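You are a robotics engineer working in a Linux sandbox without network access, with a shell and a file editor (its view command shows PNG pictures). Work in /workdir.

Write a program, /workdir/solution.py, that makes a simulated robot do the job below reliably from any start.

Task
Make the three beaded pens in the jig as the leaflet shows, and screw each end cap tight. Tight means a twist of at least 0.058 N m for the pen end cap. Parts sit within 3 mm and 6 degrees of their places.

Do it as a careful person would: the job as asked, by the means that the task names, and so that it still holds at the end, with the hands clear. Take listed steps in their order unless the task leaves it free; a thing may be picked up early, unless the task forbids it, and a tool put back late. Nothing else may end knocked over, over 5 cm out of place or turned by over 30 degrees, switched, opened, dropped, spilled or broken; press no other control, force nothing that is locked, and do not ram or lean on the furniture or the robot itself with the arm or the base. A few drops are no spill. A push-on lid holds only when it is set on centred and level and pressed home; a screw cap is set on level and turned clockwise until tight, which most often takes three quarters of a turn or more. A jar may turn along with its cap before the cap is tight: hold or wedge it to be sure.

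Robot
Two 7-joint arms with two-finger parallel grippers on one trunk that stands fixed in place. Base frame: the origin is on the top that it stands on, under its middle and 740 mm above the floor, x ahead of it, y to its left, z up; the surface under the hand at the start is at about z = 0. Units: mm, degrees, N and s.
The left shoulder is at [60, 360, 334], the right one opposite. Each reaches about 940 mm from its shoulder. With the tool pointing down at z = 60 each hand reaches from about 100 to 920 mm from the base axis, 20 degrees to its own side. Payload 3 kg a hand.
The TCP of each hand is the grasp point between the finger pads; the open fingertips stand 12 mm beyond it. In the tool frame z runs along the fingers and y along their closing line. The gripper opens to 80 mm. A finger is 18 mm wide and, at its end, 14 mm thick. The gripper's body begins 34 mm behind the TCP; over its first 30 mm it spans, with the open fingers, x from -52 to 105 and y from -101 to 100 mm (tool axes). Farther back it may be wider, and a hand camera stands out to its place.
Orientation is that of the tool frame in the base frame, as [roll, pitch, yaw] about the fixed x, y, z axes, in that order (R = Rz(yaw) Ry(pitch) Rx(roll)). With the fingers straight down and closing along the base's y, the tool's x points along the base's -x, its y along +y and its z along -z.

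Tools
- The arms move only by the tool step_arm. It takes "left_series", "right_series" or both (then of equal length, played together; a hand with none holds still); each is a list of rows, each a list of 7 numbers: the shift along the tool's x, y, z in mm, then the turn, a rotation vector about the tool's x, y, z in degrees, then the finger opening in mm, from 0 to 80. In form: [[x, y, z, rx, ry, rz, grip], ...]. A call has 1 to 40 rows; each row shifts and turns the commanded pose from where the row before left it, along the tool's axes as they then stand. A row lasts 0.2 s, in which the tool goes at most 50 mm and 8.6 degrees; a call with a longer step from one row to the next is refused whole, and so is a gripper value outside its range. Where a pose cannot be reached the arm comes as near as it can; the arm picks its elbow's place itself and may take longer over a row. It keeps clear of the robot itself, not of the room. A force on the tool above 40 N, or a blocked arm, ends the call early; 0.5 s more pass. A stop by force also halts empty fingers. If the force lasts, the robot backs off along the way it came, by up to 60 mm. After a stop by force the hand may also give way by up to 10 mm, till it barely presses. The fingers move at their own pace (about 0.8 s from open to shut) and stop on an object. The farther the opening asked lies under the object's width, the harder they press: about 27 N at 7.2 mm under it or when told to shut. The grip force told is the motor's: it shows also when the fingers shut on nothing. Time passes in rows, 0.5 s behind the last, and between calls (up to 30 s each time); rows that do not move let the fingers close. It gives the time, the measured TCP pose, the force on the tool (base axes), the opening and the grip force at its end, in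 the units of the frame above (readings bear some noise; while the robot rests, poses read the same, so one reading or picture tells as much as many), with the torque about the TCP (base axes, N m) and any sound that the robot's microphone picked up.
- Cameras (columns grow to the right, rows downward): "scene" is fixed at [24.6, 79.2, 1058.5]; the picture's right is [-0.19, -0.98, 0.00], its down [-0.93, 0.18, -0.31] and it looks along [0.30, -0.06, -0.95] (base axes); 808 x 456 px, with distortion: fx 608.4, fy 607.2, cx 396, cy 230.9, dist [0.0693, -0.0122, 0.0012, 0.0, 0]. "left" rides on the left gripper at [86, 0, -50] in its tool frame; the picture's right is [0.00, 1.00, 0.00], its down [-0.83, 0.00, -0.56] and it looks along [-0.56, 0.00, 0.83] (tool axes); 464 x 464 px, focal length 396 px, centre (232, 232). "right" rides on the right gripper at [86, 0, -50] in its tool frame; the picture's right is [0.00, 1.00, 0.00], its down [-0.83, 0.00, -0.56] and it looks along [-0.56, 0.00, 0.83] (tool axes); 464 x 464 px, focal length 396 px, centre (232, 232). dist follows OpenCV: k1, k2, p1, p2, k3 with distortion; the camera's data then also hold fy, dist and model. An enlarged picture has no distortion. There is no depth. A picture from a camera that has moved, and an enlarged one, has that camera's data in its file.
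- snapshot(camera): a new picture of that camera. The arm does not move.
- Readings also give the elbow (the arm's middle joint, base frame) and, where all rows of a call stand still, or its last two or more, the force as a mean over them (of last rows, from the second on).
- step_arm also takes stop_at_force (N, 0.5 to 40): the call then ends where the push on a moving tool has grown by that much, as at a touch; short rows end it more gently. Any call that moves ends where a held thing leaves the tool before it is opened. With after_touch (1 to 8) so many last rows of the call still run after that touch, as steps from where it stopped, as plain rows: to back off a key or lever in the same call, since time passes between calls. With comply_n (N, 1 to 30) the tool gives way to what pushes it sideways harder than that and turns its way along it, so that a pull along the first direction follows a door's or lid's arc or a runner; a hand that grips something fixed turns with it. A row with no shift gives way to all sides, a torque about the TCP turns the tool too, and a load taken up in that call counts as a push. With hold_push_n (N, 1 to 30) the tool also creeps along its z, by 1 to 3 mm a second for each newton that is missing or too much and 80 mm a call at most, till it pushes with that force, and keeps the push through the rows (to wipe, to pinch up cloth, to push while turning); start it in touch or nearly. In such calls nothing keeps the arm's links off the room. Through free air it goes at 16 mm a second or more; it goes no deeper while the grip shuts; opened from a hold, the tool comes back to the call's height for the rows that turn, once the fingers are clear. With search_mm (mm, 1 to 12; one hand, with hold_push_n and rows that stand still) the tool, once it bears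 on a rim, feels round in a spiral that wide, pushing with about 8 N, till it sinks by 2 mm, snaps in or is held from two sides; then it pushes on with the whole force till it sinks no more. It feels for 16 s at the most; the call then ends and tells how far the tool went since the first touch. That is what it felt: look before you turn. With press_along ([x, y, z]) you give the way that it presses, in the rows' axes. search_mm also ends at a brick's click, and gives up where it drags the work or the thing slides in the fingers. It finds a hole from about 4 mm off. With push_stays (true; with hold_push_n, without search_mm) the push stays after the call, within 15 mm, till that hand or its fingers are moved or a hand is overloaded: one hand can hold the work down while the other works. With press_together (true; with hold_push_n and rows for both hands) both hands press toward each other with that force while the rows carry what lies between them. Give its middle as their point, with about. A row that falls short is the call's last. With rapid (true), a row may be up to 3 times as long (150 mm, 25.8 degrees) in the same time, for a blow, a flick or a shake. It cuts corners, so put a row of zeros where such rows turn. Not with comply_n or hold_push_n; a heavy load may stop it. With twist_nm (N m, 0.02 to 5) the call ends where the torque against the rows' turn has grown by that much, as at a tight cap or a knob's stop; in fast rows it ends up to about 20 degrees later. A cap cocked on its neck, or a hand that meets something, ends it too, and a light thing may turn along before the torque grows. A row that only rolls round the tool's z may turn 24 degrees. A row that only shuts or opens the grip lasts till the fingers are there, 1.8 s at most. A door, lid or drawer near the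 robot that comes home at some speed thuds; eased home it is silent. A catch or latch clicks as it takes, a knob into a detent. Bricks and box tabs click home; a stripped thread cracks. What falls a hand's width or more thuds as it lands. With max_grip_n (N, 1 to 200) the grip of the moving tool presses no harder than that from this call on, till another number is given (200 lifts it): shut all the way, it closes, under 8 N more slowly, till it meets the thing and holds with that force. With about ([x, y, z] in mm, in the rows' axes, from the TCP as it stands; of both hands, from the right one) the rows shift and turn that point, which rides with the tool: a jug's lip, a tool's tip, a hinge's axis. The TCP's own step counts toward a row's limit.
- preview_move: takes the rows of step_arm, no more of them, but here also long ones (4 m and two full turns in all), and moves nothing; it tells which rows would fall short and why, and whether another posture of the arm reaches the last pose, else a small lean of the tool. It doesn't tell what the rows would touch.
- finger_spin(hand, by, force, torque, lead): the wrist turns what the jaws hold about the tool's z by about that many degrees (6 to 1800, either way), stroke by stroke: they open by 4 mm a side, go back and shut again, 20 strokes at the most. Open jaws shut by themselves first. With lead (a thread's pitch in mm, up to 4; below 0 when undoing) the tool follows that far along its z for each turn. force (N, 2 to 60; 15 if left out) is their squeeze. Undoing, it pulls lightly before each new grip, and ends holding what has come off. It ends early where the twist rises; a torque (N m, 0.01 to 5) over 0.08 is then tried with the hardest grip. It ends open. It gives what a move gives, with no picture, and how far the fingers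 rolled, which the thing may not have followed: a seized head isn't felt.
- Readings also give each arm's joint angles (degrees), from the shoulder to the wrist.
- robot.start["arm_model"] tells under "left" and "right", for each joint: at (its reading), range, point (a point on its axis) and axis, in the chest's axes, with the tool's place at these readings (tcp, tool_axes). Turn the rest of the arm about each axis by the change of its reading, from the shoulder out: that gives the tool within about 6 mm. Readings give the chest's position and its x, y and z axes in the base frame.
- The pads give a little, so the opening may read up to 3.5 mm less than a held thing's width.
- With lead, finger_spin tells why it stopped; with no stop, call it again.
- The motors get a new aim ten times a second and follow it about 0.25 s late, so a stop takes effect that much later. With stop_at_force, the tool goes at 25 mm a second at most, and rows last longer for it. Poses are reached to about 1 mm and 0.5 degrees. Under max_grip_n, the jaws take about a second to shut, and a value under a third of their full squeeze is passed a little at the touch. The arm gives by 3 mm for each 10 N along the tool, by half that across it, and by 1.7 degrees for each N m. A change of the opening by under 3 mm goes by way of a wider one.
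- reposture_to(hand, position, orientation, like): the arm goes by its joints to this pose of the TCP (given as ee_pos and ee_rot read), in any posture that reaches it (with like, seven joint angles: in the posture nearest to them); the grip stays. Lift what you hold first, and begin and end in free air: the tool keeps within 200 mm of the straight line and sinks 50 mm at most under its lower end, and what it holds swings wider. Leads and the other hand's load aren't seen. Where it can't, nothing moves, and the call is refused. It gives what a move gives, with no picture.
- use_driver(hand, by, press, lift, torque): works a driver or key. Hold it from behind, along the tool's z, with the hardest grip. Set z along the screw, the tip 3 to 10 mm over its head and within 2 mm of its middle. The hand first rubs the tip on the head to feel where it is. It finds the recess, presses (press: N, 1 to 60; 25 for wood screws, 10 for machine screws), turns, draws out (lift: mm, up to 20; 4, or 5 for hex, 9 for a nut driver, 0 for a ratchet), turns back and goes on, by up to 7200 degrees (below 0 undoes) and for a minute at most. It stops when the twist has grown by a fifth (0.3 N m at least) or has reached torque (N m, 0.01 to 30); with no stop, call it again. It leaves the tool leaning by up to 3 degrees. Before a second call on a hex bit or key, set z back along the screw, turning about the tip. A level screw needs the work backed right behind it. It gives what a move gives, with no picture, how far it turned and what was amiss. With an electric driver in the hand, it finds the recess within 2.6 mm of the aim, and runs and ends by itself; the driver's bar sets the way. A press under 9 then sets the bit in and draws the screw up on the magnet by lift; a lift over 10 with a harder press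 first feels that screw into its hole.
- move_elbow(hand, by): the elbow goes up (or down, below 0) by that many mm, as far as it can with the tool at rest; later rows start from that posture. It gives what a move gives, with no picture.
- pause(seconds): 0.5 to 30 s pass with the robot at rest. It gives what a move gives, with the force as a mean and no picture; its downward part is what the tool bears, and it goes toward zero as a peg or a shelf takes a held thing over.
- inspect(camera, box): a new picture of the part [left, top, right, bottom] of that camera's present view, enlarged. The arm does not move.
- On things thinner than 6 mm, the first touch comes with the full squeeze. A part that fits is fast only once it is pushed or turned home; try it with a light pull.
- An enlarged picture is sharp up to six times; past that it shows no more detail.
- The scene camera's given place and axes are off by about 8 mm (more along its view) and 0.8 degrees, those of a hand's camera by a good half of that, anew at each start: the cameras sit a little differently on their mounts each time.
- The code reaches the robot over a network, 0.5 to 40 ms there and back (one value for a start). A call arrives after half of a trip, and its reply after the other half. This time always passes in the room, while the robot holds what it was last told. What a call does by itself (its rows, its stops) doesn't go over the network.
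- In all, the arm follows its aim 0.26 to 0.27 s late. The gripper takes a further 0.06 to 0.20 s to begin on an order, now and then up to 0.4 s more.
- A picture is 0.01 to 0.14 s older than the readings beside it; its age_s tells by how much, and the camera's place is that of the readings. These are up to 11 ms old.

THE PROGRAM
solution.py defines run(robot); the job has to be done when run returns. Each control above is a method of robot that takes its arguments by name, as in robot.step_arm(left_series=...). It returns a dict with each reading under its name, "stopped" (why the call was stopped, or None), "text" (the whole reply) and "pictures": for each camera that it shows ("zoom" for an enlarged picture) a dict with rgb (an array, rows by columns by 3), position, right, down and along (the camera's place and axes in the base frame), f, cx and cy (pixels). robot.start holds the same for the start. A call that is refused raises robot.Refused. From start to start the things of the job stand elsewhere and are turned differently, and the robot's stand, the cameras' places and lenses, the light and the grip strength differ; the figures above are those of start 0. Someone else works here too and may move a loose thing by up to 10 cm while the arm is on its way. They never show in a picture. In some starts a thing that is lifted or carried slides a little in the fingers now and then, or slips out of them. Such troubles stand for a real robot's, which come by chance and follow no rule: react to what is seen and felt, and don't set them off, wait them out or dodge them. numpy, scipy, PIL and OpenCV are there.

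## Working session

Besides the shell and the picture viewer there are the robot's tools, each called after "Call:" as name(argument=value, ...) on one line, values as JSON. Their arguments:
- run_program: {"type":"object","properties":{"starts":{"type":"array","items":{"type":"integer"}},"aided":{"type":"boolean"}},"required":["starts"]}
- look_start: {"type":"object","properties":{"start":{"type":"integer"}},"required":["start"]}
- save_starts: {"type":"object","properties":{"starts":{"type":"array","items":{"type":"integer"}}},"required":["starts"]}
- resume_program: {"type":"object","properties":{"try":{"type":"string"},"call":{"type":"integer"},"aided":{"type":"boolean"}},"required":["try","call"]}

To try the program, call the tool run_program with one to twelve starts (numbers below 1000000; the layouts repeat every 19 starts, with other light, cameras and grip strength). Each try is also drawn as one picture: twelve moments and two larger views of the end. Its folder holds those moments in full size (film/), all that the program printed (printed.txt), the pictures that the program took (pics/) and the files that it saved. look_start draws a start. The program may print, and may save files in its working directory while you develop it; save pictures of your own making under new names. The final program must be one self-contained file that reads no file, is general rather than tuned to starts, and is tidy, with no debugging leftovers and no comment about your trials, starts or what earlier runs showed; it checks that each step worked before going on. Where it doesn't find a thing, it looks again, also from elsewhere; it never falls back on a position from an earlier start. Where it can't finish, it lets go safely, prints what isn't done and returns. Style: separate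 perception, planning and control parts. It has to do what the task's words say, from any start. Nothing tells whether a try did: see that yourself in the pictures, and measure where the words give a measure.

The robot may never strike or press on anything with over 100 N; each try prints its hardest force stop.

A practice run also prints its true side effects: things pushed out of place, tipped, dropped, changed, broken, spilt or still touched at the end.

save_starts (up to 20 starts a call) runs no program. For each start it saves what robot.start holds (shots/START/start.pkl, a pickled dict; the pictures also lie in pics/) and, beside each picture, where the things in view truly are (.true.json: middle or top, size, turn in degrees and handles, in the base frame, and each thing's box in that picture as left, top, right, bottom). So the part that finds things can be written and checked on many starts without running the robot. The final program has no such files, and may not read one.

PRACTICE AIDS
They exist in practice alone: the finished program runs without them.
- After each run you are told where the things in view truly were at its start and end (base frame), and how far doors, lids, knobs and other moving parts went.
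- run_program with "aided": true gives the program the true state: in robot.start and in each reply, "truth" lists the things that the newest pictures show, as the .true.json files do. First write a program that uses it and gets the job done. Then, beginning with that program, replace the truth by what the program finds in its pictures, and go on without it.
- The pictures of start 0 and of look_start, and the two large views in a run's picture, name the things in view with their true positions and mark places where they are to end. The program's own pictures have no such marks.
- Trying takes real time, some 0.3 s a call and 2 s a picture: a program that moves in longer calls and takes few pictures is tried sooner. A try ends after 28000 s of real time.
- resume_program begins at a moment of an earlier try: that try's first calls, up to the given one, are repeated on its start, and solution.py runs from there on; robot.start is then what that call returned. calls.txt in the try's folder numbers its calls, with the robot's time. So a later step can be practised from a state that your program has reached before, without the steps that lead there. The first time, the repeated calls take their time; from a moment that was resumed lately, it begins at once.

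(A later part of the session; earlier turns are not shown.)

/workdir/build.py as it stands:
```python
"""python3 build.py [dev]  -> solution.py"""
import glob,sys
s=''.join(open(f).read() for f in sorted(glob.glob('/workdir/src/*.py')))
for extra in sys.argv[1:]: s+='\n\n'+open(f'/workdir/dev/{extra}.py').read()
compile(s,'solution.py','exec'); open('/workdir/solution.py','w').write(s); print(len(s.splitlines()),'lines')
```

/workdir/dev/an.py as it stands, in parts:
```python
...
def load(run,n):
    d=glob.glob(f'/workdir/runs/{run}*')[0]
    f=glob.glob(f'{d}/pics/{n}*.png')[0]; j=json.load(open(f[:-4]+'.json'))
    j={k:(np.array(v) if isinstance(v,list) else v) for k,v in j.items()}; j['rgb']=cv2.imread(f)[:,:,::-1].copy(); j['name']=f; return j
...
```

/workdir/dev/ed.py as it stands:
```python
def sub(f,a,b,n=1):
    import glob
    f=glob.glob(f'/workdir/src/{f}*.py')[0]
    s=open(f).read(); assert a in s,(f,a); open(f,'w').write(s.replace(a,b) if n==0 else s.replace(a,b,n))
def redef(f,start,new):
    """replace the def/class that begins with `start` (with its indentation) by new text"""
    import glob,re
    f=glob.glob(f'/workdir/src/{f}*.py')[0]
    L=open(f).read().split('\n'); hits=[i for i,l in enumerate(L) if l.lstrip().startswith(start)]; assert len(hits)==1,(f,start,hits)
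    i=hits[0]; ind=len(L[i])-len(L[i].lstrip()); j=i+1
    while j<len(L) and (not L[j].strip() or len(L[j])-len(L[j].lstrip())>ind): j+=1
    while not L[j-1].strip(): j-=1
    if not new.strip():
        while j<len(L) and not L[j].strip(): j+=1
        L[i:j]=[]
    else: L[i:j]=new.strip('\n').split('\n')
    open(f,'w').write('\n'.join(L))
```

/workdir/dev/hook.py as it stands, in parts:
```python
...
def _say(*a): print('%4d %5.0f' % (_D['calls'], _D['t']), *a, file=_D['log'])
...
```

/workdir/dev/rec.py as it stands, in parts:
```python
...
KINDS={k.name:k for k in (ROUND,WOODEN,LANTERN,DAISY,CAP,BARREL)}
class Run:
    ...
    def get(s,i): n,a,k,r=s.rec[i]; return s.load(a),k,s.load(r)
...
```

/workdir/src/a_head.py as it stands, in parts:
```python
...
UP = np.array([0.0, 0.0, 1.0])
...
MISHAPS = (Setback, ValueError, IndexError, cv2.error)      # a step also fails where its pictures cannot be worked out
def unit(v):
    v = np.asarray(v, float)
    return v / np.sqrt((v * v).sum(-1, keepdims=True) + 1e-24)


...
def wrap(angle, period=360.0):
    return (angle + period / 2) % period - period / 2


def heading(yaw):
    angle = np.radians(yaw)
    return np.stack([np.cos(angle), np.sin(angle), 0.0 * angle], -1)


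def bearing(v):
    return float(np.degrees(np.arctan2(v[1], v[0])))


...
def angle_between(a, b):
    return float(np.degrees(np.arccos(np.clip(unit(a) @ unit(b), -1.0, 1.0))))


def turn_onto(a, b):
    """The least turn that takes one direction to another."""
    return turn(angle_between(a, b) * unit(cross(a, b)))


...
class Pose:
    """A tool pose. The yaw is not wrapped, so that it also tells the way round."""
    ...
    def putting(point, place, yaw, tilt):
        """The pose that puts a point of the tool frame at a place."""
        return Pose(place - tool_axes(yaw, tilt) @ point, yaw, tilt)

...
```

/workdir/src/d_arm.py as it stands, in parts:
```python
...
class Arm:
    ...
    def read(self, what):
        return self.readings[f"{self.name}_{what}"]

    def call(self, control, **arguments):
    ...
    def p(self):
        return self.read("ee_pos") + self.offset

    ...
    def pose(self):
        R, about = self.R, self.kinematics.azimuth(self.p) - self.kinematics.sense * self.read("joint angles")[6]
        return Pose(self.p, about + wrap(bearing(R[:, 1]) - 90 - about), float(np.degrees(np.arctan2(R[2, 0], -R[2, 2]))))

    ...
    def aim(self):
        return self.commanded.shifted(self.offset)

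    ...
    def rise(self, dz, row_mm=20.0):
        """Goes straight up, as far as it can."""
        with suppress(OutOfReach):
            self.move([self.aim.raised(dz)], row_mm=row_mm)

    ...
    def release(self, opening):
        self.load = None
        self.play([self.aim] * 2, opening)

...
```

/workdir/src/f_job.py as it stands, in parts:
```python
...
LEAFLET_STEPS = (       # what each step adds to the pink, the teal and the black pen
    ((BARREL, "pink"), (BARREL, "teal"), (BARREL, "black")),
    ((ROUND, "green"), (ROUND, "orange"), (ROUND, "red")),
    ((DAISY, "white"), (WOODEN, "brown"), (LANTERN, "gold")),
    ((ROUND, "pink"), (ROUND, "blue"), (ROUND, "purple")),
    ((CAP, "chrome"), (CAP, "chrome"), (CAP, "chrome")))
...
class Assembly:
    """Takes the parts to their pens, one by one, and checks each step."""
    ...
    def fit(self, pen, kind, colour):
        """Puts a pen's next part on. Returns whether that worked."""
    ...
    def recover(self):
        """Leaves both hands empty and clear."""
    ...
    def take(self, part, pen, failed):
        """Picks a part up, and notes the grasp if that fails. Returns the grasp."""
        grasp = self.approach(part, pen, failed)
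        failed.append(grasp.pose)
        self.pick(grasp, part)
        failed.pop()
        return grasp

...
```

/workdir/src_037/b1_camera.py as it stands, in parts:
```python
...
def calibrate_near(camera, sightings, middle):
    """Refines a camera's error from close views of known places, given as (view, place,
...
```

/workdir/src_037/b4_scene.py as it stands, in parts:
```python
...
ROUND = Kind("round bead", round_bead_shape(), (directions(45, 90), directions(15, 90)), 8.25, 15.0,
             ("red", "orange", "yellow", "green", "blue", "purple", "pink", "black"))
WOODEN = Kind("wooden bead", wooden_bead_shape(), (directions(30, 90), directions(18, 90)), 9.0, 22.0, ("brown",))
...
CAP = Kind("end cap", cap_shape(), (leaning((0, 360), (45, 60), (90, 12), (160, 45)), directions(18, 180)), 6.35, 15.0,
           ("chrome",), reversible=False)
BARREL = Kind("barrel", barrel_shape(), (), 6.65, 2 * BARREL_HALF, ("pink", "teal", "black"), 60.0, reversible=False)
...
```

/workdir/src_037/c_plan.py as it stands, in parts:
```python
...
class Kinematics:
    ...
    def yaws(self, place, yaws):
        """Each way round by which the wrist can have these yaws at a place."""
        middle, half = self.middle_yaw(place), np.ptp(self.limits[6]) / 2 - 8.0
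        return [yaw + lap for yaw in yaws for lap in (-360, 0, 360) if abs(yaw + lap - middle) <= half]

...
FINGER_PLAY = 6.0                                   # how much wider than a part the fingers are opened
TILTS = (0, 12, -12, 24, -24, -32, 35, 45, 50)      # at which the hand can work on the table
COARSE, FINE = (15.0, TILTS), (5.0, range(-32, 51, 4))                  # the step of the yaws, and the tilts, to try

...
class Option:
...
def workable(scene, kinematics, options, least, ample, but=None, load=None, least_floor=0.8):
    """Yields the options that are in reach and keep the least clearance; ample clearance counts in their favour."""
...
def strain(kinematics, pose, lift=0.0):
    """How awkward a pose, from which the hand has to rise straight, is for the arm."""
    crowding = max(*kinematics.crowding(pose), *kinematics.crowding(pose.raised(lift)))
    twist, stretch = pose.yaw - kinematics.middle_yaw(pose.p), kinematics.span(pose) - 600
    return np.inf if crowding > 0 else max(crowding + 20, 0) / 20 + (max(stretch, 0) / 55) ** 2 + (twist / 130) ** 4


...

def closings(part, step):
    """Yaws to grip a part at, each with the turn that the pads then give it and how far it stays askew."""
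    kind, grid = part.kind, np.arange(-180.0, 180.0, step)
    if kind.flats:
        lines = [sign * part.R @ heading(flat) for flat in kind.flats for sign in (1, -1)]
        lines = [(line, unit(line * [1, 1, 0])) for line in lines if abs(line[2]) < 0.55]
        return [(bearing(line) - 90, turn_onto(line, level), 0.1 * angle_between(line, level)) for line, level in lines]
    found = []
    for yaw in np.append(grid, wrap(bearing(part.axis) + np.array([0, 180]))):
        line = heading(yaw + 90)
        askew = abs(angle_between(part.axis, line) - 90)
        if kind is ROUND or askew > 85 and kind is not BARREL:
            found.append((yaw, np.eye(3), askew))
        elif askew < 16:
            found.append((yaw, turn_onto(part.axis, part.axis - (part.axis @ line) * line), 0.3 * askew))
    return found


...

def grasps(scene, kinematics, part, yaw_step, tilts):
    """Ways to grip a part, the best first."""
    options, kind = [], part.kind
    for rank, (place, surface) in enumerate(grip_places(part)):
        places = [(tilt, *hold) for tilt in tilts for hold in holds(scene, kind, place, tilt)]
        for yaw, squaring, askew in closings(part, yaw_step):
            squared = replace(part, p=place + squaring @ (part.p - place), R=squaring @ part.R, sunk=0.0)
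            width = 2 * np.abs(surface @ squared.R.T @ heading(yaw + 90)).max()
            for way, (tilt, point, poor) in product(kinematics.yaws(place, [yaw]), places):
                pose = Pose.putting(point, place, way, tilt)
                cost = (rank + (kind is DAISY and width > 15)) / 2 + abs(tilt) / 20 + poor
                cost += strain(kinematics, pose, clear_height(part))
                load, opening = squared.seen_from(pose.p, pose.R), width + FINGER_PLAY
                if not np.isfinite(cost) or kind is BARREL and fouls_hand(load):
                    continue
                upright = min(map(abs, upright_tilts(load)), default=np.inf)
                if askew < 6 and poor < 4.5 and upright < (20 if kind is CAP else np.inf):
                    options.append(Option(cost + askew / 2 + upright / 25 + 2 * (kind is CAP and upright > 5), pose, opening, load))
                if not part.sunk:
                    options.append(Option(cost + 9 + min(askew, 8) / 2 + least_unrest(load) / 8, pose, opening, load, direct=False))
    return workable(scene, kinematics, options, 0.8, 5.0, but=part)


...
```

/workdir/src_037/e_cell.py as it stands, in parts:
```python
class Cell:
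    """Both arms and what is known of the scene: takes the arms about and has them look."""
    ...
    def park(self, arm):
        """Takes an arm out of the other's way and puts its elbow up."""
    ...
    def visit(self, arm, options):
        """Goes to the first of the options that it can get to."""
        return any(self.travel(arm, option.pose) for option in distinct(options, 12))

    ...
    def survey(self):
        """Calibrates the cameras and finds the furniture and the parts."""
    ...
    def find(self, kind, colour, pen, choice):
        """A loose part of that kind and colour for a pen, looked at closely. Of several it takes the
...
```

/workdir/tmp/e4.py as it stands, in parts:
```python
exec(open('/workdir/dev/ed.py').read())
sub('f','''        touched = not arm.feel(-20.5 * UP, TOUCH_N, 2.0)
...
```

View /workdir/tmp/cov.png

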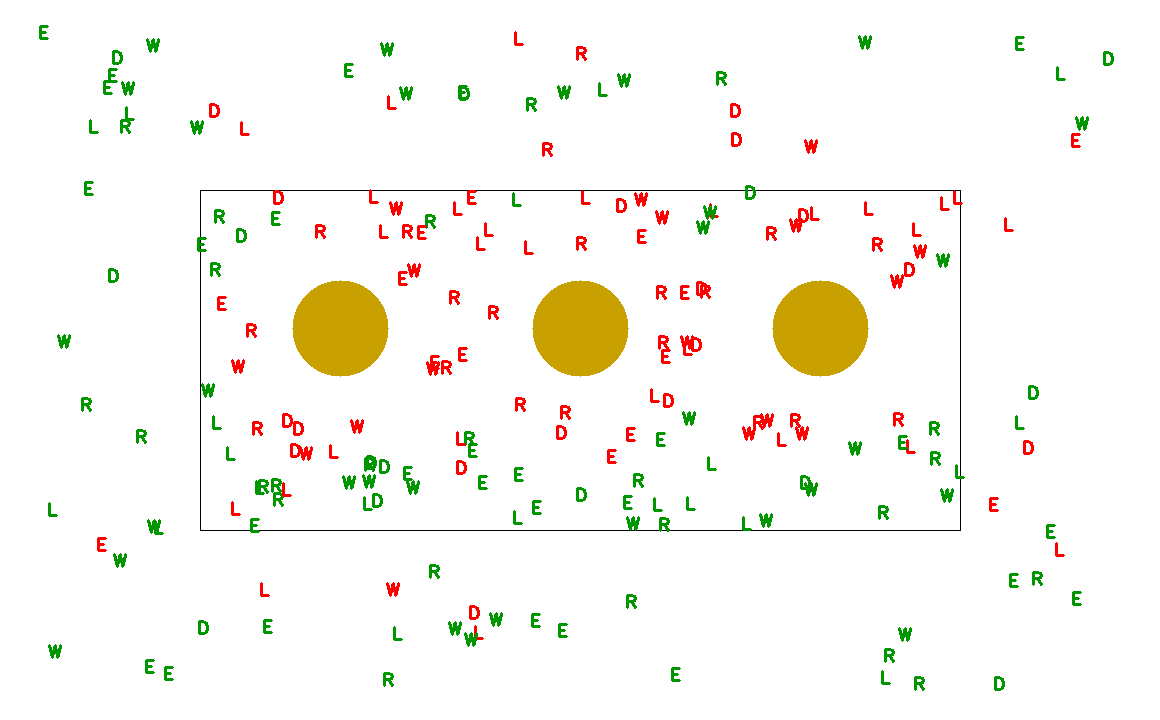

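```bash
cd /workdir && diff -rq src src_037; cp tmp/cover.pkl tmp/cover0.pkl; python3 - <<'EOF'
exec(open('/workdir/dev/ed.py').read())
sub('c','''COARSE, FINE = (15.0, TILTS), (5.0, range(-32, 51, 4))                  # the step of the yaws, and the tilts, to try''',
'''COARSE = (15.0, TILTS, False)                       # searches for a grasp: the step of the yaws, the tilts,
FINE = (5.0, range(-32, 51, 4), True)               # and whether any yaw will do to move a part aside''')
redef('c','def closings(','''
def closings(part, step, any_yaw):
    """Yaws to grip a part at, each with the turn that the pads then give it and how far it stays askew."""
    kind = part.kind
    lines = [sign * part.R @ heading(flat) for flat in kind.flats for sign in (1, -1)]
    lines = [(line, unit(line * [1, 1, 0])) for line in lines if abs(line[2]) < 0.55]
    found = [(bearing(line) - 90, turn_onto(line, level), 0.1 * angle_between(line, level)) for line, level in lines]
    for yaw in np.append(np.arange(-180.0, 180.0, step), wrap(bearing(part.axis) + np.array([0, 180]))):
        line = heading(yaw + 90)
        askew = abs(angle_between(part.axis, line) - 90)
        if kind is ROUND or askew > 85 and kind in (WOODEN, CAP):
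            found.append((yaw, np.eye(3), askew))
        elif askew < 16 and not kind.flats:
            found.append((yaw, turn_onto(part.axis, part.axis - (part.axis @ line) * line), 0.3 * askew))
        elif any_yaw and kind is not BARREL:
            found.append((yaw, np.eye(3), 90.0))
    return found
''')
sub('c','def grasps(scene, kinematics, part, yaw_step, tilts):','def grasps(scene, kinematics, part, yaw_step, tilts, any_yaw):')
sub('c','closings(part, yaw_step):','closings(part, yaw_step, any_yaw):')
EOF
cat > dev/cover2.py <<'EOF'
exec(open('/workdir/dev/cover.py').read().split("if __name__")[0])
if len(sys.argv)>2: FINGER_PLAY=float(sys.argv[2])
HOW=(FINE,)
old=pickle.load(open(f'/workdir/tmp/{sys.argv[1]}','rb'))
todo=[r['i'] for r in old if not r['ok']]
with Pool(2) as P: new={r['i']:r for r in P.map(case,todo,2)}
res=[new.get(r['i'],r) for r in old]
pickle.dump(res,open('/workdir/tmp/cover.pkl','wb'))
print('worst time',max(r['t'] for r in new.values()))
for kind in KINDS:
    print(kind,*[f"{z}: {sum(not r['ok'] for r in res if r['kind']==kind and r['zone']==z)}/{sum(1 for r in res if r['kind']==kind and r['zone']==z)}" for z in ('peg','jig','near jig','barrel')],sep='   ')
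EOF
time python3 dev/cover2.py cover0.pkl; cp tmp/cover.pkl tmp/cover1.pkl
```

```text
worst time 15.526120662689209
round bead   peg: 0/74   jig: 18/31   near jig: 2/13   barrel: 0/14
wooden bead   peg: 0/70   jig: 12/28   near jig: 1/19   barrel: 0/15
lantern bead   peg: 0/59   jig: 13/32   near jig: 0/16   barrel: 0/9
daisy bead   peg: 0/63   jig: 9/19   near jig: 0/12   barrel: 0/16
end cap   peg: 0/48   jig: 8/22   near jig: 2/19   barrel: 0/21
barrel   peg: 0/0   jig: 0/0   near jig: 0/0   barrel: 0/0
real	7m13.546s
user	13m16.086s
sys	0m1.910s
```

```bash
cd /workdir && wc -l dev/xp*.py dev/hook.py; cat dev/xp4.py; cat dev/hook.py; grep -n "" runs/037_start155/calls.txt | sed -n '690,722p' | cut -c1-150
```

```text
   38 dev/xp1.py
   27 dev/xp2.py
   21 dev/xp3.py
   30 dev/xp4.py
  107 dev/hook.py
  223 total
def run(robot):
    cell = Cell(robot); out = open('map.txt', 'w', buffering=1)
    for arm in cell.arms: arm.move([arm.aim.at_height(400.0)])
    for arm in cell.arms: cell.park(arm)
    n = int(round(robot.start['time'])) if False else 0
    empty = Scene([]); empty.obstacles = lambda but=None: []; empty.slabs = lambda: []
    feet = Scene([]); feet.obstacles = lambda but=None: cell.scene.fixed; feet.slabs = lambda: []
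    for place in PLACES:
        for arm in cell.arms:
            k = arm.kinematics; print('place', place, arm.name, file=out)
            yaws = sorted(k.yaws(np.array([*place, 0.0]), np.arange(-180, 180, 15.0)))
            print('     ' + ' '.join('%4d' % y for y in yaws), file=out)
            for tilt in (-32, -24, -12, 0, 12, 24, 35, 45, 50):
                row = []
                for yaw in yaws:
                    pose = Pose.putting([0, 0, 3], np.array([*place, 13.0]), yaw, tilt)
                    ok, a, j = k.solve([pose]); gap = clearances(feet, [pose], 19, None, None, j)[1][0]
                    crowd = max(*k.crowding(pose), *k.crowding(pose.raised(25)))
                    if not ok[0] or gap < -45 or crowd > 45: row.append('   .'); continue
                    mid = Pose(k.shoulder * [1, 1, 0] + 430 * heading(k.azimuth(pose.p)) + 300 * UP, yaw, tilt)
                    low = k.eased(pose.raised(90))
                    way = sweep(k, arm.aim, mid)[1:] + [k.eased(mid.toward(low, s)) for s in np.linspace(0, 1, 6)[1:]] + [pose.raised(25)]
                    way = [*way[:-1:1 + len(way) // 38], way[-1], pose]
                    text = robot.preview_move(**{f"{arm.name}_series": arm.rows(way, 19.0)})['text']
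                    last = f'row {len(way)}' in text
                    mark = 'Y' if 'fall short' not in text else ('b' if "robot's body" in text else 'o' if 'other arm' in text else 'x') + ('' if last else '~')
                    row.append('%4s' % (mark + ('*' if gap > 0.8 and crowd <= 0 else '')))
                    print(place, arm.name, yaw, tilt, round(gap), np.round(k.crowding(pose)), text[:400].replace('\n', ' '), file=_D['log'])
                print('%4d ' % tilt + ' '.join(row), file=out)
PLACES = ((126, -254), (103, -226), (192, -374), (150, 256))
# ---- development logging
import time as _time, pickle as _pickle, traceback as _tb, functools as _ft, copy as _copy
np.set_printoptions(precision=1, suppress=True, linewidth=220)
_D = dict(truth=[], t=0.0, pics=0, log=open('log.txt', 'w', buffering=1), rec=[], t0=_time.time(), calls=0, all={})
def _say(*a): print('%4d %5.0f' % (_D['calls'], _D['t']), *a, file=_D['log'])
def _near(p, word=''):
    T = [t for t in _D['truth'] if word in t['name'] and not any(w in t['name'] for w in ('board', 'leaflet', 'jig'))]
    if not T: return ''
    t = min(T, key=lambda t: np.linalg.norm(np.array(t['centre']) - p))
    return f"<{t['name'].replace('round ','').replace('pen ','')} err {p - t['centre']} yaw {t['yaw']:.0f} tilt {t['tilt']}>"
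def _ps(q): return 'None' if not q else f"{getattr(getattr(q,'kind',None),'name','')} {q.p} lean {angle_between(q.R[:,2],UP):.1f} yaw {bearing(q.R[:,0]):.1f} sup {q.support:.2f}"
_call = Arm.call
class _Timeout(BaseException): pass
def _call2(self, control, **k):
    if _time.time() - _D['t0'] > 9000: raise _Timeout()
    r = _call(self, control, **k); _D['calls'] += 1; _D['t'] = r.get('time', _D['t'])
    if r.get('truth') is not None and r.get('pictures'): _D['truth'] = r['truth']
    if r.get('truth'): _D['last'] = r['truth']
    if r.get('pictures'):
        for q in r['pictures'].values(): _D['pics'] += 1; q['index'] = _D['pics']
    odd = {a: b for a, b in r.items() if 'out of reach' in a or a == 'heard'}
    if r.get('stopped') or odd: _say('  STOP', self.name, control, (r.get('stopped') or '')[:150], odd, self.p, 'F', self.read('force'), 'q', np.round(self.read('joint angles')).astype(int))
    if control == 'finger_spin': _say('  spin', r['fingers rolled'], r['strokes'], self.p)
    return r
Arm.call = _call2
_vinit = View.__init__
def _vinit2(self, picture, camera, opening):
    _vinit(self, picture, camera, opening); self.index = picture.get('index'); self.truth = _D['truth']
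View.__init__ = _vinit2
def _plain(x):
    if isinstance(x, View): return dict(view=x.index, size=x.rgb.shape[0], f=x.f, centre=x.centre, nominal=x.nominal, opening=x.opening, cam=_copy.deepcopy(vars(x.camera)), truth=x.truth)
    if isinstance(x, Part): return dict(part=x.kind.name, p=x.p, R=x.R, hsv=x.hsv, support=x.support, sunk=x.sunk)
    if isinstance(x, Fit): return dict(fit=1, p=x.p, R=x.R, support=x.support)
    if isinstance(x, Kind): return dict(kind=x.name)
    if isinstance(x, Camera): return dict(camera=_copy.deepcopy(vars(x)))
    if isinstance(x, Pen): return dict(pen=x.colour, index=x.index, stack=_plain(x.stack), barrel=_plain(x.barrel))
    if isinstance(x, Scene): return dict(scene={k: _plain(v) for k, v in vars(x).items() if k != 'fixed'})
    if isinstance(x, (list, tuple)): return [_plain(y) for y in x]
    return None if callable(x) else x
def _record(name, show):
    f = globals()[name]
    def g(*a, **k):
        args = _plain(a); t = _time.process_time(); r = f(*a, **k)
        _D['rec'].append((name, args, k, _plain(r)))
        _say(f'  #{len(_D["rec"]) - 1} {name} {_time.process_time() - t:.1f}s', show(r, *a)); return r
    globals()[name] = g
_record('measure_part', lambda r, part, views: f"{len(views)}v {_ps(r)} " + (f"hsv {r.hsv.round(2).tolist()} " + _near(r.p) if r else _near(part.p)))
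_record('measure_barrel', lambda r, views, *a: f"{len(views)}v {_ps(r)} tip {r.tip} " + _near(r.p, 'pen barrel'))
_record('find_fallen', lambda r, views, colour, taken: f"{len(views)}v {colour} " + ' '.join(_ps(q) + _near(q.p, 'pen barrel') for q in r))
_record('measure_socket', lambda r, views, place, *a: f"{len(views)}v {_ps(r)} moved {r.p - place}")
_record('measure_again', lambda r, part, view: f"sup {r.support:.2f} moved {r.p - part.p} tip {r.tip - part.tip} " + _near(r.p))
_record('measure_load', lambda r, load, view: f"sup {r.support:.2f} at {r.p} axis {np.round(100 * r.axis).astype(int)} moved {r.p - load.p} " + _near(r.carried(view.tool_p, view.tool_R).p))
_record('measure_seat', lambda r, kind, barrel, seat, views, *a: f"{kind.name} {len(views)}v {_ps(r)} over {r.p[2] - barrel.p[2] - seat:.1f} " + _near(r.p))
_record('calibrate_near', lambda r, cam, S, m: f"{len(S)} agree {r} err {cam.error.round(2).tolist()} off {cam.arm_offset.round(2).tolist()}")
_record('find_small_parts', lambda r, *a: ' '.join(f"{q.kind.name[:3]}{q.support:.2f}({q.p[0]:.0f},{q.p[1]:.0f})" for q in r))
def _trace(cls, name, before=None, after=None):
    f = getattr(cls, name)
    def g(self, *a, **k):
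        if before: _say(name, before(self, *a, **k))
        r = f(self, *a, **k)
        if after: _say(' ' + name, '->', after(r, self, *a, **k))
        return r
    setattr(cls, name, g)
def _po(q): return f"{q.p} yaw {q.yaw:.0f} tilt {q.tilt:.0f}"
_trace(Assembly, 'fit', lambda s, pen, kind, colour: f"======== {colour} {kind.name} -> {pen.colour}  real {_time.time() - _D['t0']:.0f} cpu {_time.process_time():.0f}")
_trace(Assembly, 'approach', None, lambda r, *a: f"{r.arm.name} {_po(r.pose)} cost {r.cost:.1f} direct {r.direct} at {r.load.p} q {np.round(r.arm.read('joint angles')).astype(int)}")
_trace(Assembly, 'pick', None, lambda _, s, r, *a: f"width {r.arm.width} of {r.width:.1f} F {r.arm.read('gripper_force')}")
_record('find_hole', lambda r, part, views: f"{len(views)}v {_ps(r[0])} clear {r[1]}")
_trace(Assembly, 'enter', lambda s, arm, goal, mouth, way: f"goal {_po(goal)} mouth {mouth}", lambda r, s, arm, goal, *a: f"{r} {arm.p - goal.p} F {arm.read('force')}")
_trace(Assembly, 'recover', lambda s: 'SETBACK ' + _tb.format_exc().strip().splitlines()[-1])
_trace(Assembly, 'make_room', lambda s, w: '====', lambda r, s, w: f'cpu {_time.process_time():.0f}')
_trace(Finishing, 'skew', None, lambda r, s: f'{r} ' + _jig() + ' ' + _stack(s.pen.barrel.p))
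_trace(Assembly, 'set_down', None, lambda r, s, arm: _po(arm.pose))
_trace(Cell, 'survey', None, lambda r, s: f"jig {_ps(s.scene.jig)} leaflet {_ps(s.scene.leaflet)} " + str([a.camera.error.round(2).tolist() + a.camera.arm_offset.round(2).tolist() for a in s.arms]))
_trace(Cell, 'refind', lambda s, arm, m: f'REFIND {FLATS.index(m)}', lambda r, s, arm, m: _ps(s.scene.flats[FLATS.index(m)]))
_trace(Cell, 'look_round', lambda s, p: f'SEARCH {p}')
_trace(Cell, 'sweep_table', lambda s, shift: shift)
_go = Cell.go
def _go2(self, arm, goal, opening, then=()):
    r = _go(self, arm, goal, opening, then)
    if not r: _say('  NOWAY', arm.name, _po(arm.aim), '->', _po(goal), np.round(arm.read('joint angles')).astype(int))
    return r
Cell.go = _go2
def _stack(p):
    return ' '.join(f"{t['name'].replace('round ','').replace('pen ','')[-11:]} z{t['centre'][2]:.1f} y{t['yaw']:.0f}" for t in sorted(_D.get('last', []), key=lambda t: t['centre'][2]) if np.linalg.norm((t['centre'] - p)[:2]) < 9 and 'jig' not in t['name'])
def _jig(): return ' '.join(f"jig {t['yaw']:.0f}" for t in _D.get('last', []) if 'jig' in t['name'])
_trace(Arm, 'wrench', None, lambda r, s, angle, twist: f"{r} ({angle}, {twist}) yaw {s.aim.yaw:.1f} M {np.round(1000 * np.array(s.read('moment')))} grip {s.read('gripper_force')} w {s.width} " + _stack(s.p))
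_burden = Arm.burden
def _burden2(self):
    r = _burden(self)
    if abs(r) > 0.35: _say(f'  burden {r:.2f}')
    return r
Arm.burden = _burden2
for _n in ('screw_down', 'prove', 'true_bead', 'true_up'):
    _trace(Finishing, _n, lambda s, *a: f"== {s.pen.colour} {s.arm.name} real {_time.time() - _D['t0']:.0f}", lambda r, s, *a: _jig() + ' ' + _stack(s.pen.barrel.p))
def _tops(p):
    T = [t for t in _D.get('last', []) if np.linalg.norm((t['centre'] - p)[:2]) < 9 and 'jig' not in t['name']]
    return ' '.join(f"{np.round(t['centre']).astype(int).tolist()}t{t['tilt']}" for t in sorted(T, key=lambda t: t['centre'][2]))
_trace(Finishing, 'centre', None, lambda r, s, twist: f"twist {twist:.1f} lean {s.pen.barrel.lean:.2f} dir {bearing(s.pen.barrel.axis):.0f} " + _tops(s.pen.barrel.p) + ' ' + _jig() + ' ' + _stack(s.pen.barrel.p))
_trace(Finishing, 'hold', None, lambda r, s, rise, yaw, width: f"{_po(s.arm.pose)} F {s.arm.read('force')}")
_run = run
def run(robot):
    try: _run(robot)
    except BaseException: _say(_tb.format_exc()); print(_tb.format_exc()[-600:])
    _say('END real %.0f cpu %.0f' % (_time.time() - _D['t0'], _time.process_time()))
    _pickle.dump(_D['rec'], open('rec.pkl', 'wb')); print(' ' * 2500)
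_trace(Finishing, 'askew', None, lambda r, s: f"{r:.1f} barrel {wrap(bearing(s.pen.barrel.R[:, 0]) - bearing(s.cell.scene.jig.R[:, 1]), 60):.1f} " + _jig() + ' ' + _stack(s.pen.barrel.p))
690:690 861.1 s step_arm
691:691 861.1 s inspect
692:692 863.2 s step_arm
693:693 865.1 s step_arm
694:694 865.6 s preview_move
695:695 873.5 s step_arm
696:696 877.5 s reposture_to
697:697 877.6 s preview_move
698:698 885.3 s step_arm
699:699 885.3 s inspect
700:700 885.4 s preview_move
701:701 888.2 s step_arm
702:702 888.2 s inspect
703:703 888.8 s preview_move
704:704 891.4 s step_arm
705:705 891.4 s inspect
706:706 893.5 s step_arm
707:707 895.4 s step_arm
708:708 895.9 s preview_move
709:709 903.6 s step_arm
710:710 907.8 s reposture_to
711:711 907.9 s preview_move
712:712 915.6 s step_arm
713:713 915.6 s inspect
714:714 915.7 s preview_move
715:715 918.5 s step_arm
716:716 918.5 s inspect
717:717 919.1 s preview_move
718:718 921.7 s step_arm
719:719 921.7 s inspect
720:720 923.8 s step_arm
721:721 925.7 s step_arm
722:722 926.1 s preview_move
```

```bash
cd /workdir && cat > dev/xp5.py <<'EOF'
_force = {'on': False}
_closings = closings
def closings(part, step, any_yaw):
    found = _closings(part, step, any_yaw)
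    return [c for c in found if c[2] == 90.0] if _force['on'] and part.kind is not ROUND else found
_pick = Assembly.pick
def _pick2(self, grasp, part):
    _force['on'] = False
    return _pick(self, grasp, part)
Assembly.pick = _pick2
def _run(robot):
    cell = Cell(robot); assembly = Assembly(cell); scene = cell.scene
    cell.survey()
    for arm in cell.arms[::-1]: cell.calibrate_near(arm)
    rng = np.random.default_rng(int(abs(scene.jig.p[0]) * 10))
    pens = sorted(scene.pens, key=lambda pen: BARREL.colours.index(pen.colour))
    for pen, (kind, colour) in zip(pens, LEAFLET_STEPS[0]): assembly.fit(pen, kind, colour)
    for pen, (kind, colour) in [*zip(pens, LEAFLET_STEPS[2]), (pens[1], (CAP, 'chrome'))][::-1][1:] + [(pens[1], (CAP, 'chrome'))]:
        try:
            part = cell.find(kind, colour, pen, 0)
            arm = assembly.take(part, pen, []).arm
            on_jig = rng.random() < 0.4
            for _ in range(30):
                spot = scene.jig.p + scene.jig.R @ [rng.uniform(-80, 80), rng.uniform(-36, -24), 0] if on_jig else scene.peg_board.p + scene.peg_board.R @ [rng.uniform(-80, 80), rng.uniform(-100, 100), 0]
                options = [Option(abs(abs(tilt - arm.aim.tilt) - 50) / 10, Pose.putting(arm.load.p, spot + z * UP, way, tilt), arm.width + 6)
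                           for z in (30, 45) for tilt in TILTS for way in arm.kinematics.yaws(spot, range(-180, 180, 30))]
                options = [replace(o, cost=o.cost + o.pose.p[2] / 30 + strain(arm.kinematics, o.pose, 30)) for o in options]
                if cell.visit(arm, workable(scene, arm.kinematics, options, 4.0, 8.0)): break
            _say('DROP', kind.name, 'jig' if on_jig else 'pegs', _po(arm.pose))
            cell.lost_at = arm.p
            arm.release(arm.width + 6); arm.call('pause', seconds=1.0); arm.rise(60)
            _force['on'] = not on_jig
        except MISHAPS as setback:
            print('harness', setback); assembly.recover()
        print(kind.name, assembly.fit(pen, kind, colour)); _force['on'] = False
    for arm in cell.arms: cell.park(arm)
EOF
python3 build.py hook xp5
```

```text
2734 lines
```

Call:
run_program(starts=[155,151,152,153], aided=true)

```text
start 155: the program ran to its end; ended at 1053 s after 846 calls; force stops 0; side effects: none; picture: runs/038_start155/film.png
truly, at the start (base frame, mm): pen beading jig middle [327.0, -45.0, 24.0], turned -86.0 degrees; pink pen barrel middle [330.0, -275.0, 77.0], turned -90.0 degrees; round green bead middle [425.0, 302.0, 7.0], turned -62.0 degrees; daisy bead middle [334.0, 246.0, 19.0], turned -99.0 degrees; round pink bead middle [408.0, 247.0, 7.0], turned -139.0 degrees; teal pen barrel middle [330.0, -335.0, 77.0], turned -90.0 degrees; round orange bead middle [255.0, 20.0, 7.0], turned 11.0 degrees; wooden barrel bead middle [212.0, -122.0, 11.0], turned -165.0 degrees; round blue bead middle [301.0, 174.0, 15.0], turned 177.0 degrees; black pen barrel middle [330.0, -215.0, 77.0], turned -90.0 degrees; round red bead middle [376.0, 152.0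, 15.0], turned 110.0 degrees; gold lantern bead middle [145.0, 142.0, 11.0], turned 116.0 degrees; round purple bead middle [133.0, -5.0, 7.0], turned -152.0 degrees; pen end cap middle [229.0, -156.0, 8.0], turned -103.0 degrees; pen end cap middle [103.0, -226.0, 8.0], turned 12.0 degrees; pen end cap middle [271.0, -428.0, 8.0], turned -98.0 degrees
truly, at the end (base frame, mm): pen beading jig middle [364.0, -21.0, 24.0], turned -91.0 degrees; pink pen barrel middle [372.0, 39.0, 81.0], turned -31.0 degrees; round green bead middle [425.0, 302.0, 7.0], turned -62.0 degrees; daisy bead middle [372.0, 40.0, 103.0], turned -91.0 degrees; round pink bead middle [408.0, 247.0, 7.0], turned -139.0 degrees; teal pen barrel middle [372.0, -21.0, 81.0], turned -31.0 degrees; round orange bead middle [255.0, 20.0, 7.0], turned 11.0 degrees; wooden barrel bead middle [373.0, -21.0, 103.0], turned 172.0 degrees; round blue bead middle [301.0, 174.0, 15.0], turned 177.0 degrees; black pen barrel middle [371.0, -81.0, 81.0], turned -31.0 degrees; round red bead middle [376.0, 152.0, 15.0], turned 110.0 degrees; gold lantern bead middle [370.0, -81.0, 103.0], turned 90.0 degrees; round purple bead middle [133.0, -5.0, 7.0], turned -152.0 degrees; pen end cap middle [227.0, 144.0, 16.0], turned -93.0 degrees; pen end cap middle [103.0, -226.0, 8.0], turned 12.0 degrees

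start 151: the program ran to its end; ended at 1218 s after 845 calls; force stops 0; side effects: none; picture: runs/038_start151/film.png
truly, at the start (base frame, mm): pen beading jig middle [335.0, 60.0, 24.0], turned -90.0 degrees; pink pen barrel middle [380.0, -175.0, 77.0], turned -90.0 degrees; round green bead middle [260.0, 394.0, 20.0], turned -95.0 degrees; daisy bead middle [425.0, 113.0, 11.0], turned -102.0 degrees; round pink bead middle [258.0, 31.0, 7.0], turned 171.0 degrees; teal pen barrel middle [380.0, -235.0, 77.0], turned -90.0 degrees; round orange bead middle [406.0, 449.0, 8.0], turned -137.0 degrees; wooden barrel bead middle [330.0, 239.0, 19.0], turned -105.0 degrees; round blue bead middle [411.0, 298.0, 15.0], turned -129.0 degrees; black pen barrel middle [380.0, -115.0, 77.0], turned -90.0 degrees; round red bead middle [452.0, 393.0, 7.0], turned 54.0 degrees; gold lantern bead middle [187.0, 44.0, 11.0], turned -54.0 degrees; round purple bead middle [359.0, 276.0, 15.0], turned -11.0 degrees; pen end cap middle [314.0, -79.0, 16.0], turned 95.0 degrees; pen end cap middle [150.0, -124.0, 8.0], turned 125.0 degrees; pen end cap middle [173.0, -224.0, 8.0], turned -129.0 degrees
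truly, at the end (base frame, mm): pen beading jig middle [335.0, 60.0, 24.0], turned -90.0 degrees; pink pen barrel middle [343.0, 120.0, 81.0], turned -30.0 degrees; round green bead middle [260.0, 394.0, 20.0], turned -95.0 degrees; daisy bead middle [344.0, 120.0, 103.0], turned -88.0 degrees; round pink bead middle [258.0, 31.0, 7.0], turned 171.0 degrees; teal pen barrel middle [343.0, 60.0, 81.0], turned 29.0 degrees; round orange bead middle [406.0, 449.0, 8.0], turned -137.0 degrees; wooden barrel bead middle [395.0, 394.0, 19.0], turned -92.0 degrees; round blue bead middle [411.0, 298.0, 15.0], turned -129.0 degrees; black pen barrel middle [342.0, -1.0, 81.0], turned -150.0 degrees; round red bead middle [452.0, 393.0, 7.0], turned 54.0 degrees; gold lantern bead middle [341.0, -2.0, 103.0], turned 73.0 degrees; round purple bead middle [359.0, 276.0, 15.0], turned -11.0 degrees; pen end cap middle [264.0, 244.0, 14.0], turned -83.0 degrees; pen end cap middle [150.0, -124.0, 8.0], turned 125.0 degrees; pen end cap middle [173.0, -224.0, 8.0], turned -129.0 degrees

start 152: the program ran to its end; ended at 1167 s after 872 calls; force stops 0; side effects: none; picture: runs/038_start152/film.png
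truly, at the start (base frame, mm): pen beading jig middle [335.0, 10.0, 24.0], turned -90.0 degrees; pink pen barrel middle [380.0, -225.0, 77.0], turned -90.0 degrees; round green bead middle [211.0, 199.0, 7.0], turned 166.0 degrees; daisy bead middle [447.0, 333.0, 11.0], turned -155.0 degrees; round pink bead middle [189.0, 296.0, 7.0], turned -101.0 degrees; teal pen barrel middle [380.0, -285.0, 77.0], turned -90.0 degrees; round orange bead middle [220.0, 130.0, 7.0], turned 119.0 degrees; wooden barrel bead middle [195.0, -9.0, 11.0], turned 16.0 degrees; round blue bead middle [344.0, 284.0, 15.0], turned -63.0 degrees; black pen barrel middle [380.0, -165.0, 77.0], turned -90.0 degrees; round red bead middle [390.0, 422.0, 7.0], turned 56.0 degrees; gold lantern bead middle [213.0, 395.0, 11.0], turned -13.0 degrees; round purple bead middle [416.0, 111.0, 7.0], turned -123.0 degrees; pen end cap middle [260.0, 2.0, 8.0], turned -157.0 degrees; pen end cap middle [205.0, -112.0, 8.0], turned 154.0 degrees; pen end cap middle [460.0, -444.0, 8.0], turned 122.0 degrees
truly, at the end (base frame, mm): pen beading jig middle [335.0, 10.0, 24.0], turned -90.0 degrees; pink pen barrel middle [343.0, 70.0, 81.0], turned -30.0 degrees; round green bead middle [211.0, 199.0, 7.0], turned 166.0 degrees; daisy bead middle [343.0, 70.0, 103.0], turned -89.0 degrees; round pink bead middle [189.0, 296.0, 7.0], turned -101.0 degrees; teal pen barrel middle [343.0, 10.0, 81.0], turned -30.0 degrees; round orange bead middle [220.0, 130.0, 7.0], turned 119.0 degrees; wooden barrel bead middle [342.0, 11.0, 103.0], turned 127.0 degrees; round blue bead middle [344.0, 284.0, 15.0], turned -63.0 degrees; black pen barrel middle [343.0, -50.0, 81.0], turned -30.0 degrees; round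 red bead middle [390.0, 422.0, 7.0], turned 56.0 degrees; gold lantern bead middle [343.0, -49.0, 103.0], turned -89.0 degrees; round purple bead middle [416.0, 111.0, 7.0], turned -123.0 degrees; pen end cap middle [260.0, 2.0, 8.0], turned -157.0 degrees; pen end cap middle [344.0, 264.0, 14.0], turned -146.0 degrees; pen end cap middle [460.0, -444.0, 8.0], turned 122.0 degrees

start 153: the program ran to its end; ended at 1157 s after 865 calls; force stops 0; side effects: none; picture: runs/038_start153/film.png
truly, at the start (base frame, mm): pen beading jig middle [322.0, 52.0, 24.0], turned -94.0 degrees; pink pen barrel middle [380.0, -175.0, 77.0], turned -90.0 degrees; round green bead middle [233.0, 278.0, 15.0], turned -24.0 degrees; daisy bead middle [342.0, 268.0, 19.0], turned 6.0 degrees; round pink bead middle [419.0, 71.0, 7.0], turned 136.0 degrees; teal pen barrel middle [380.0, -235.0, 77.0], turned -90.0 degrees; round orange bead middle [219.0, 175.0, 7.0], turned -146.0 degrees; wooden barrel bead middle [414.0, 4.0, 11.0], turned 91.0 degrees; round blue bead middle [258.0, 431.0, 15.0], turned -22.0 degrees; black pen barrel middle [380.0, -115.0, 77.0], turned -90.0 degrees; round red bead middle [354.0, 454.0, 15.0], turned -2.0 degrees; gold lantern bead middle [391.0, 382.0, 19.0], turned -154.0 degrees; round purple bead middle [307.0, 176.0, 7.0], turned -88.0 degrees; pen end cap middle [242.0, -81.0, 16.0], turned -104.0 degrees; pen end cap middle [371.0, -272.0, 16.0], turned 158.0 degrees; pen end cap middle [302.0, -326.0, 8.0], turned -132.0 degrees
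truly, at the end (base frame, mm): pen beading jig middle [322.0, 52.0, 24.0], turned -94.0 degrees; pink pen barrel middle [334.0, 112.0, 81.0], turned -34.0 degrees; round green bead middle [233.0, 278.0, 15.0], turned -24.0 degrees; daisy bead middle [334.0, 112.0, 103.0], turned 84.0 degrees; round pink bead middle [419.0, 71.0, 7.0], turned 136.0 degrees; teal pen barrel middle [330.0, 52.0, 81.0], turned -33.0 degrees; round orange bead middle [219.0, 175.0, 7.0], turned -146.0 degrees; wooden barrel bead middle [329.0, 52.0, 103.0], turned 37.0 degrees; round blue bead middle [258.0, 431.0, 15.0], turned -22.0 degrees; black pen barrel middle [326.0, -8.0, 81.0], turned -154.0 degrees; round red bead middle [354.0, 454.0, 15.0], turned -2.0 degrees; gold lantern bead middle [326.0, -9.0, 103.0], turned -93.0 degrees; round purple bead middle [307.0, 176.0, 7.0], turned -88.0 degrees; pen end cap middle [396.0, 238.0, 14.0], turned 56.0 degrees; pen end cap middle [371.0, -272.0, 16.0], turned 158.0 degrees; pen end cap middle [302.0, -326.0, 8.0], turned -132.0 degrees
```

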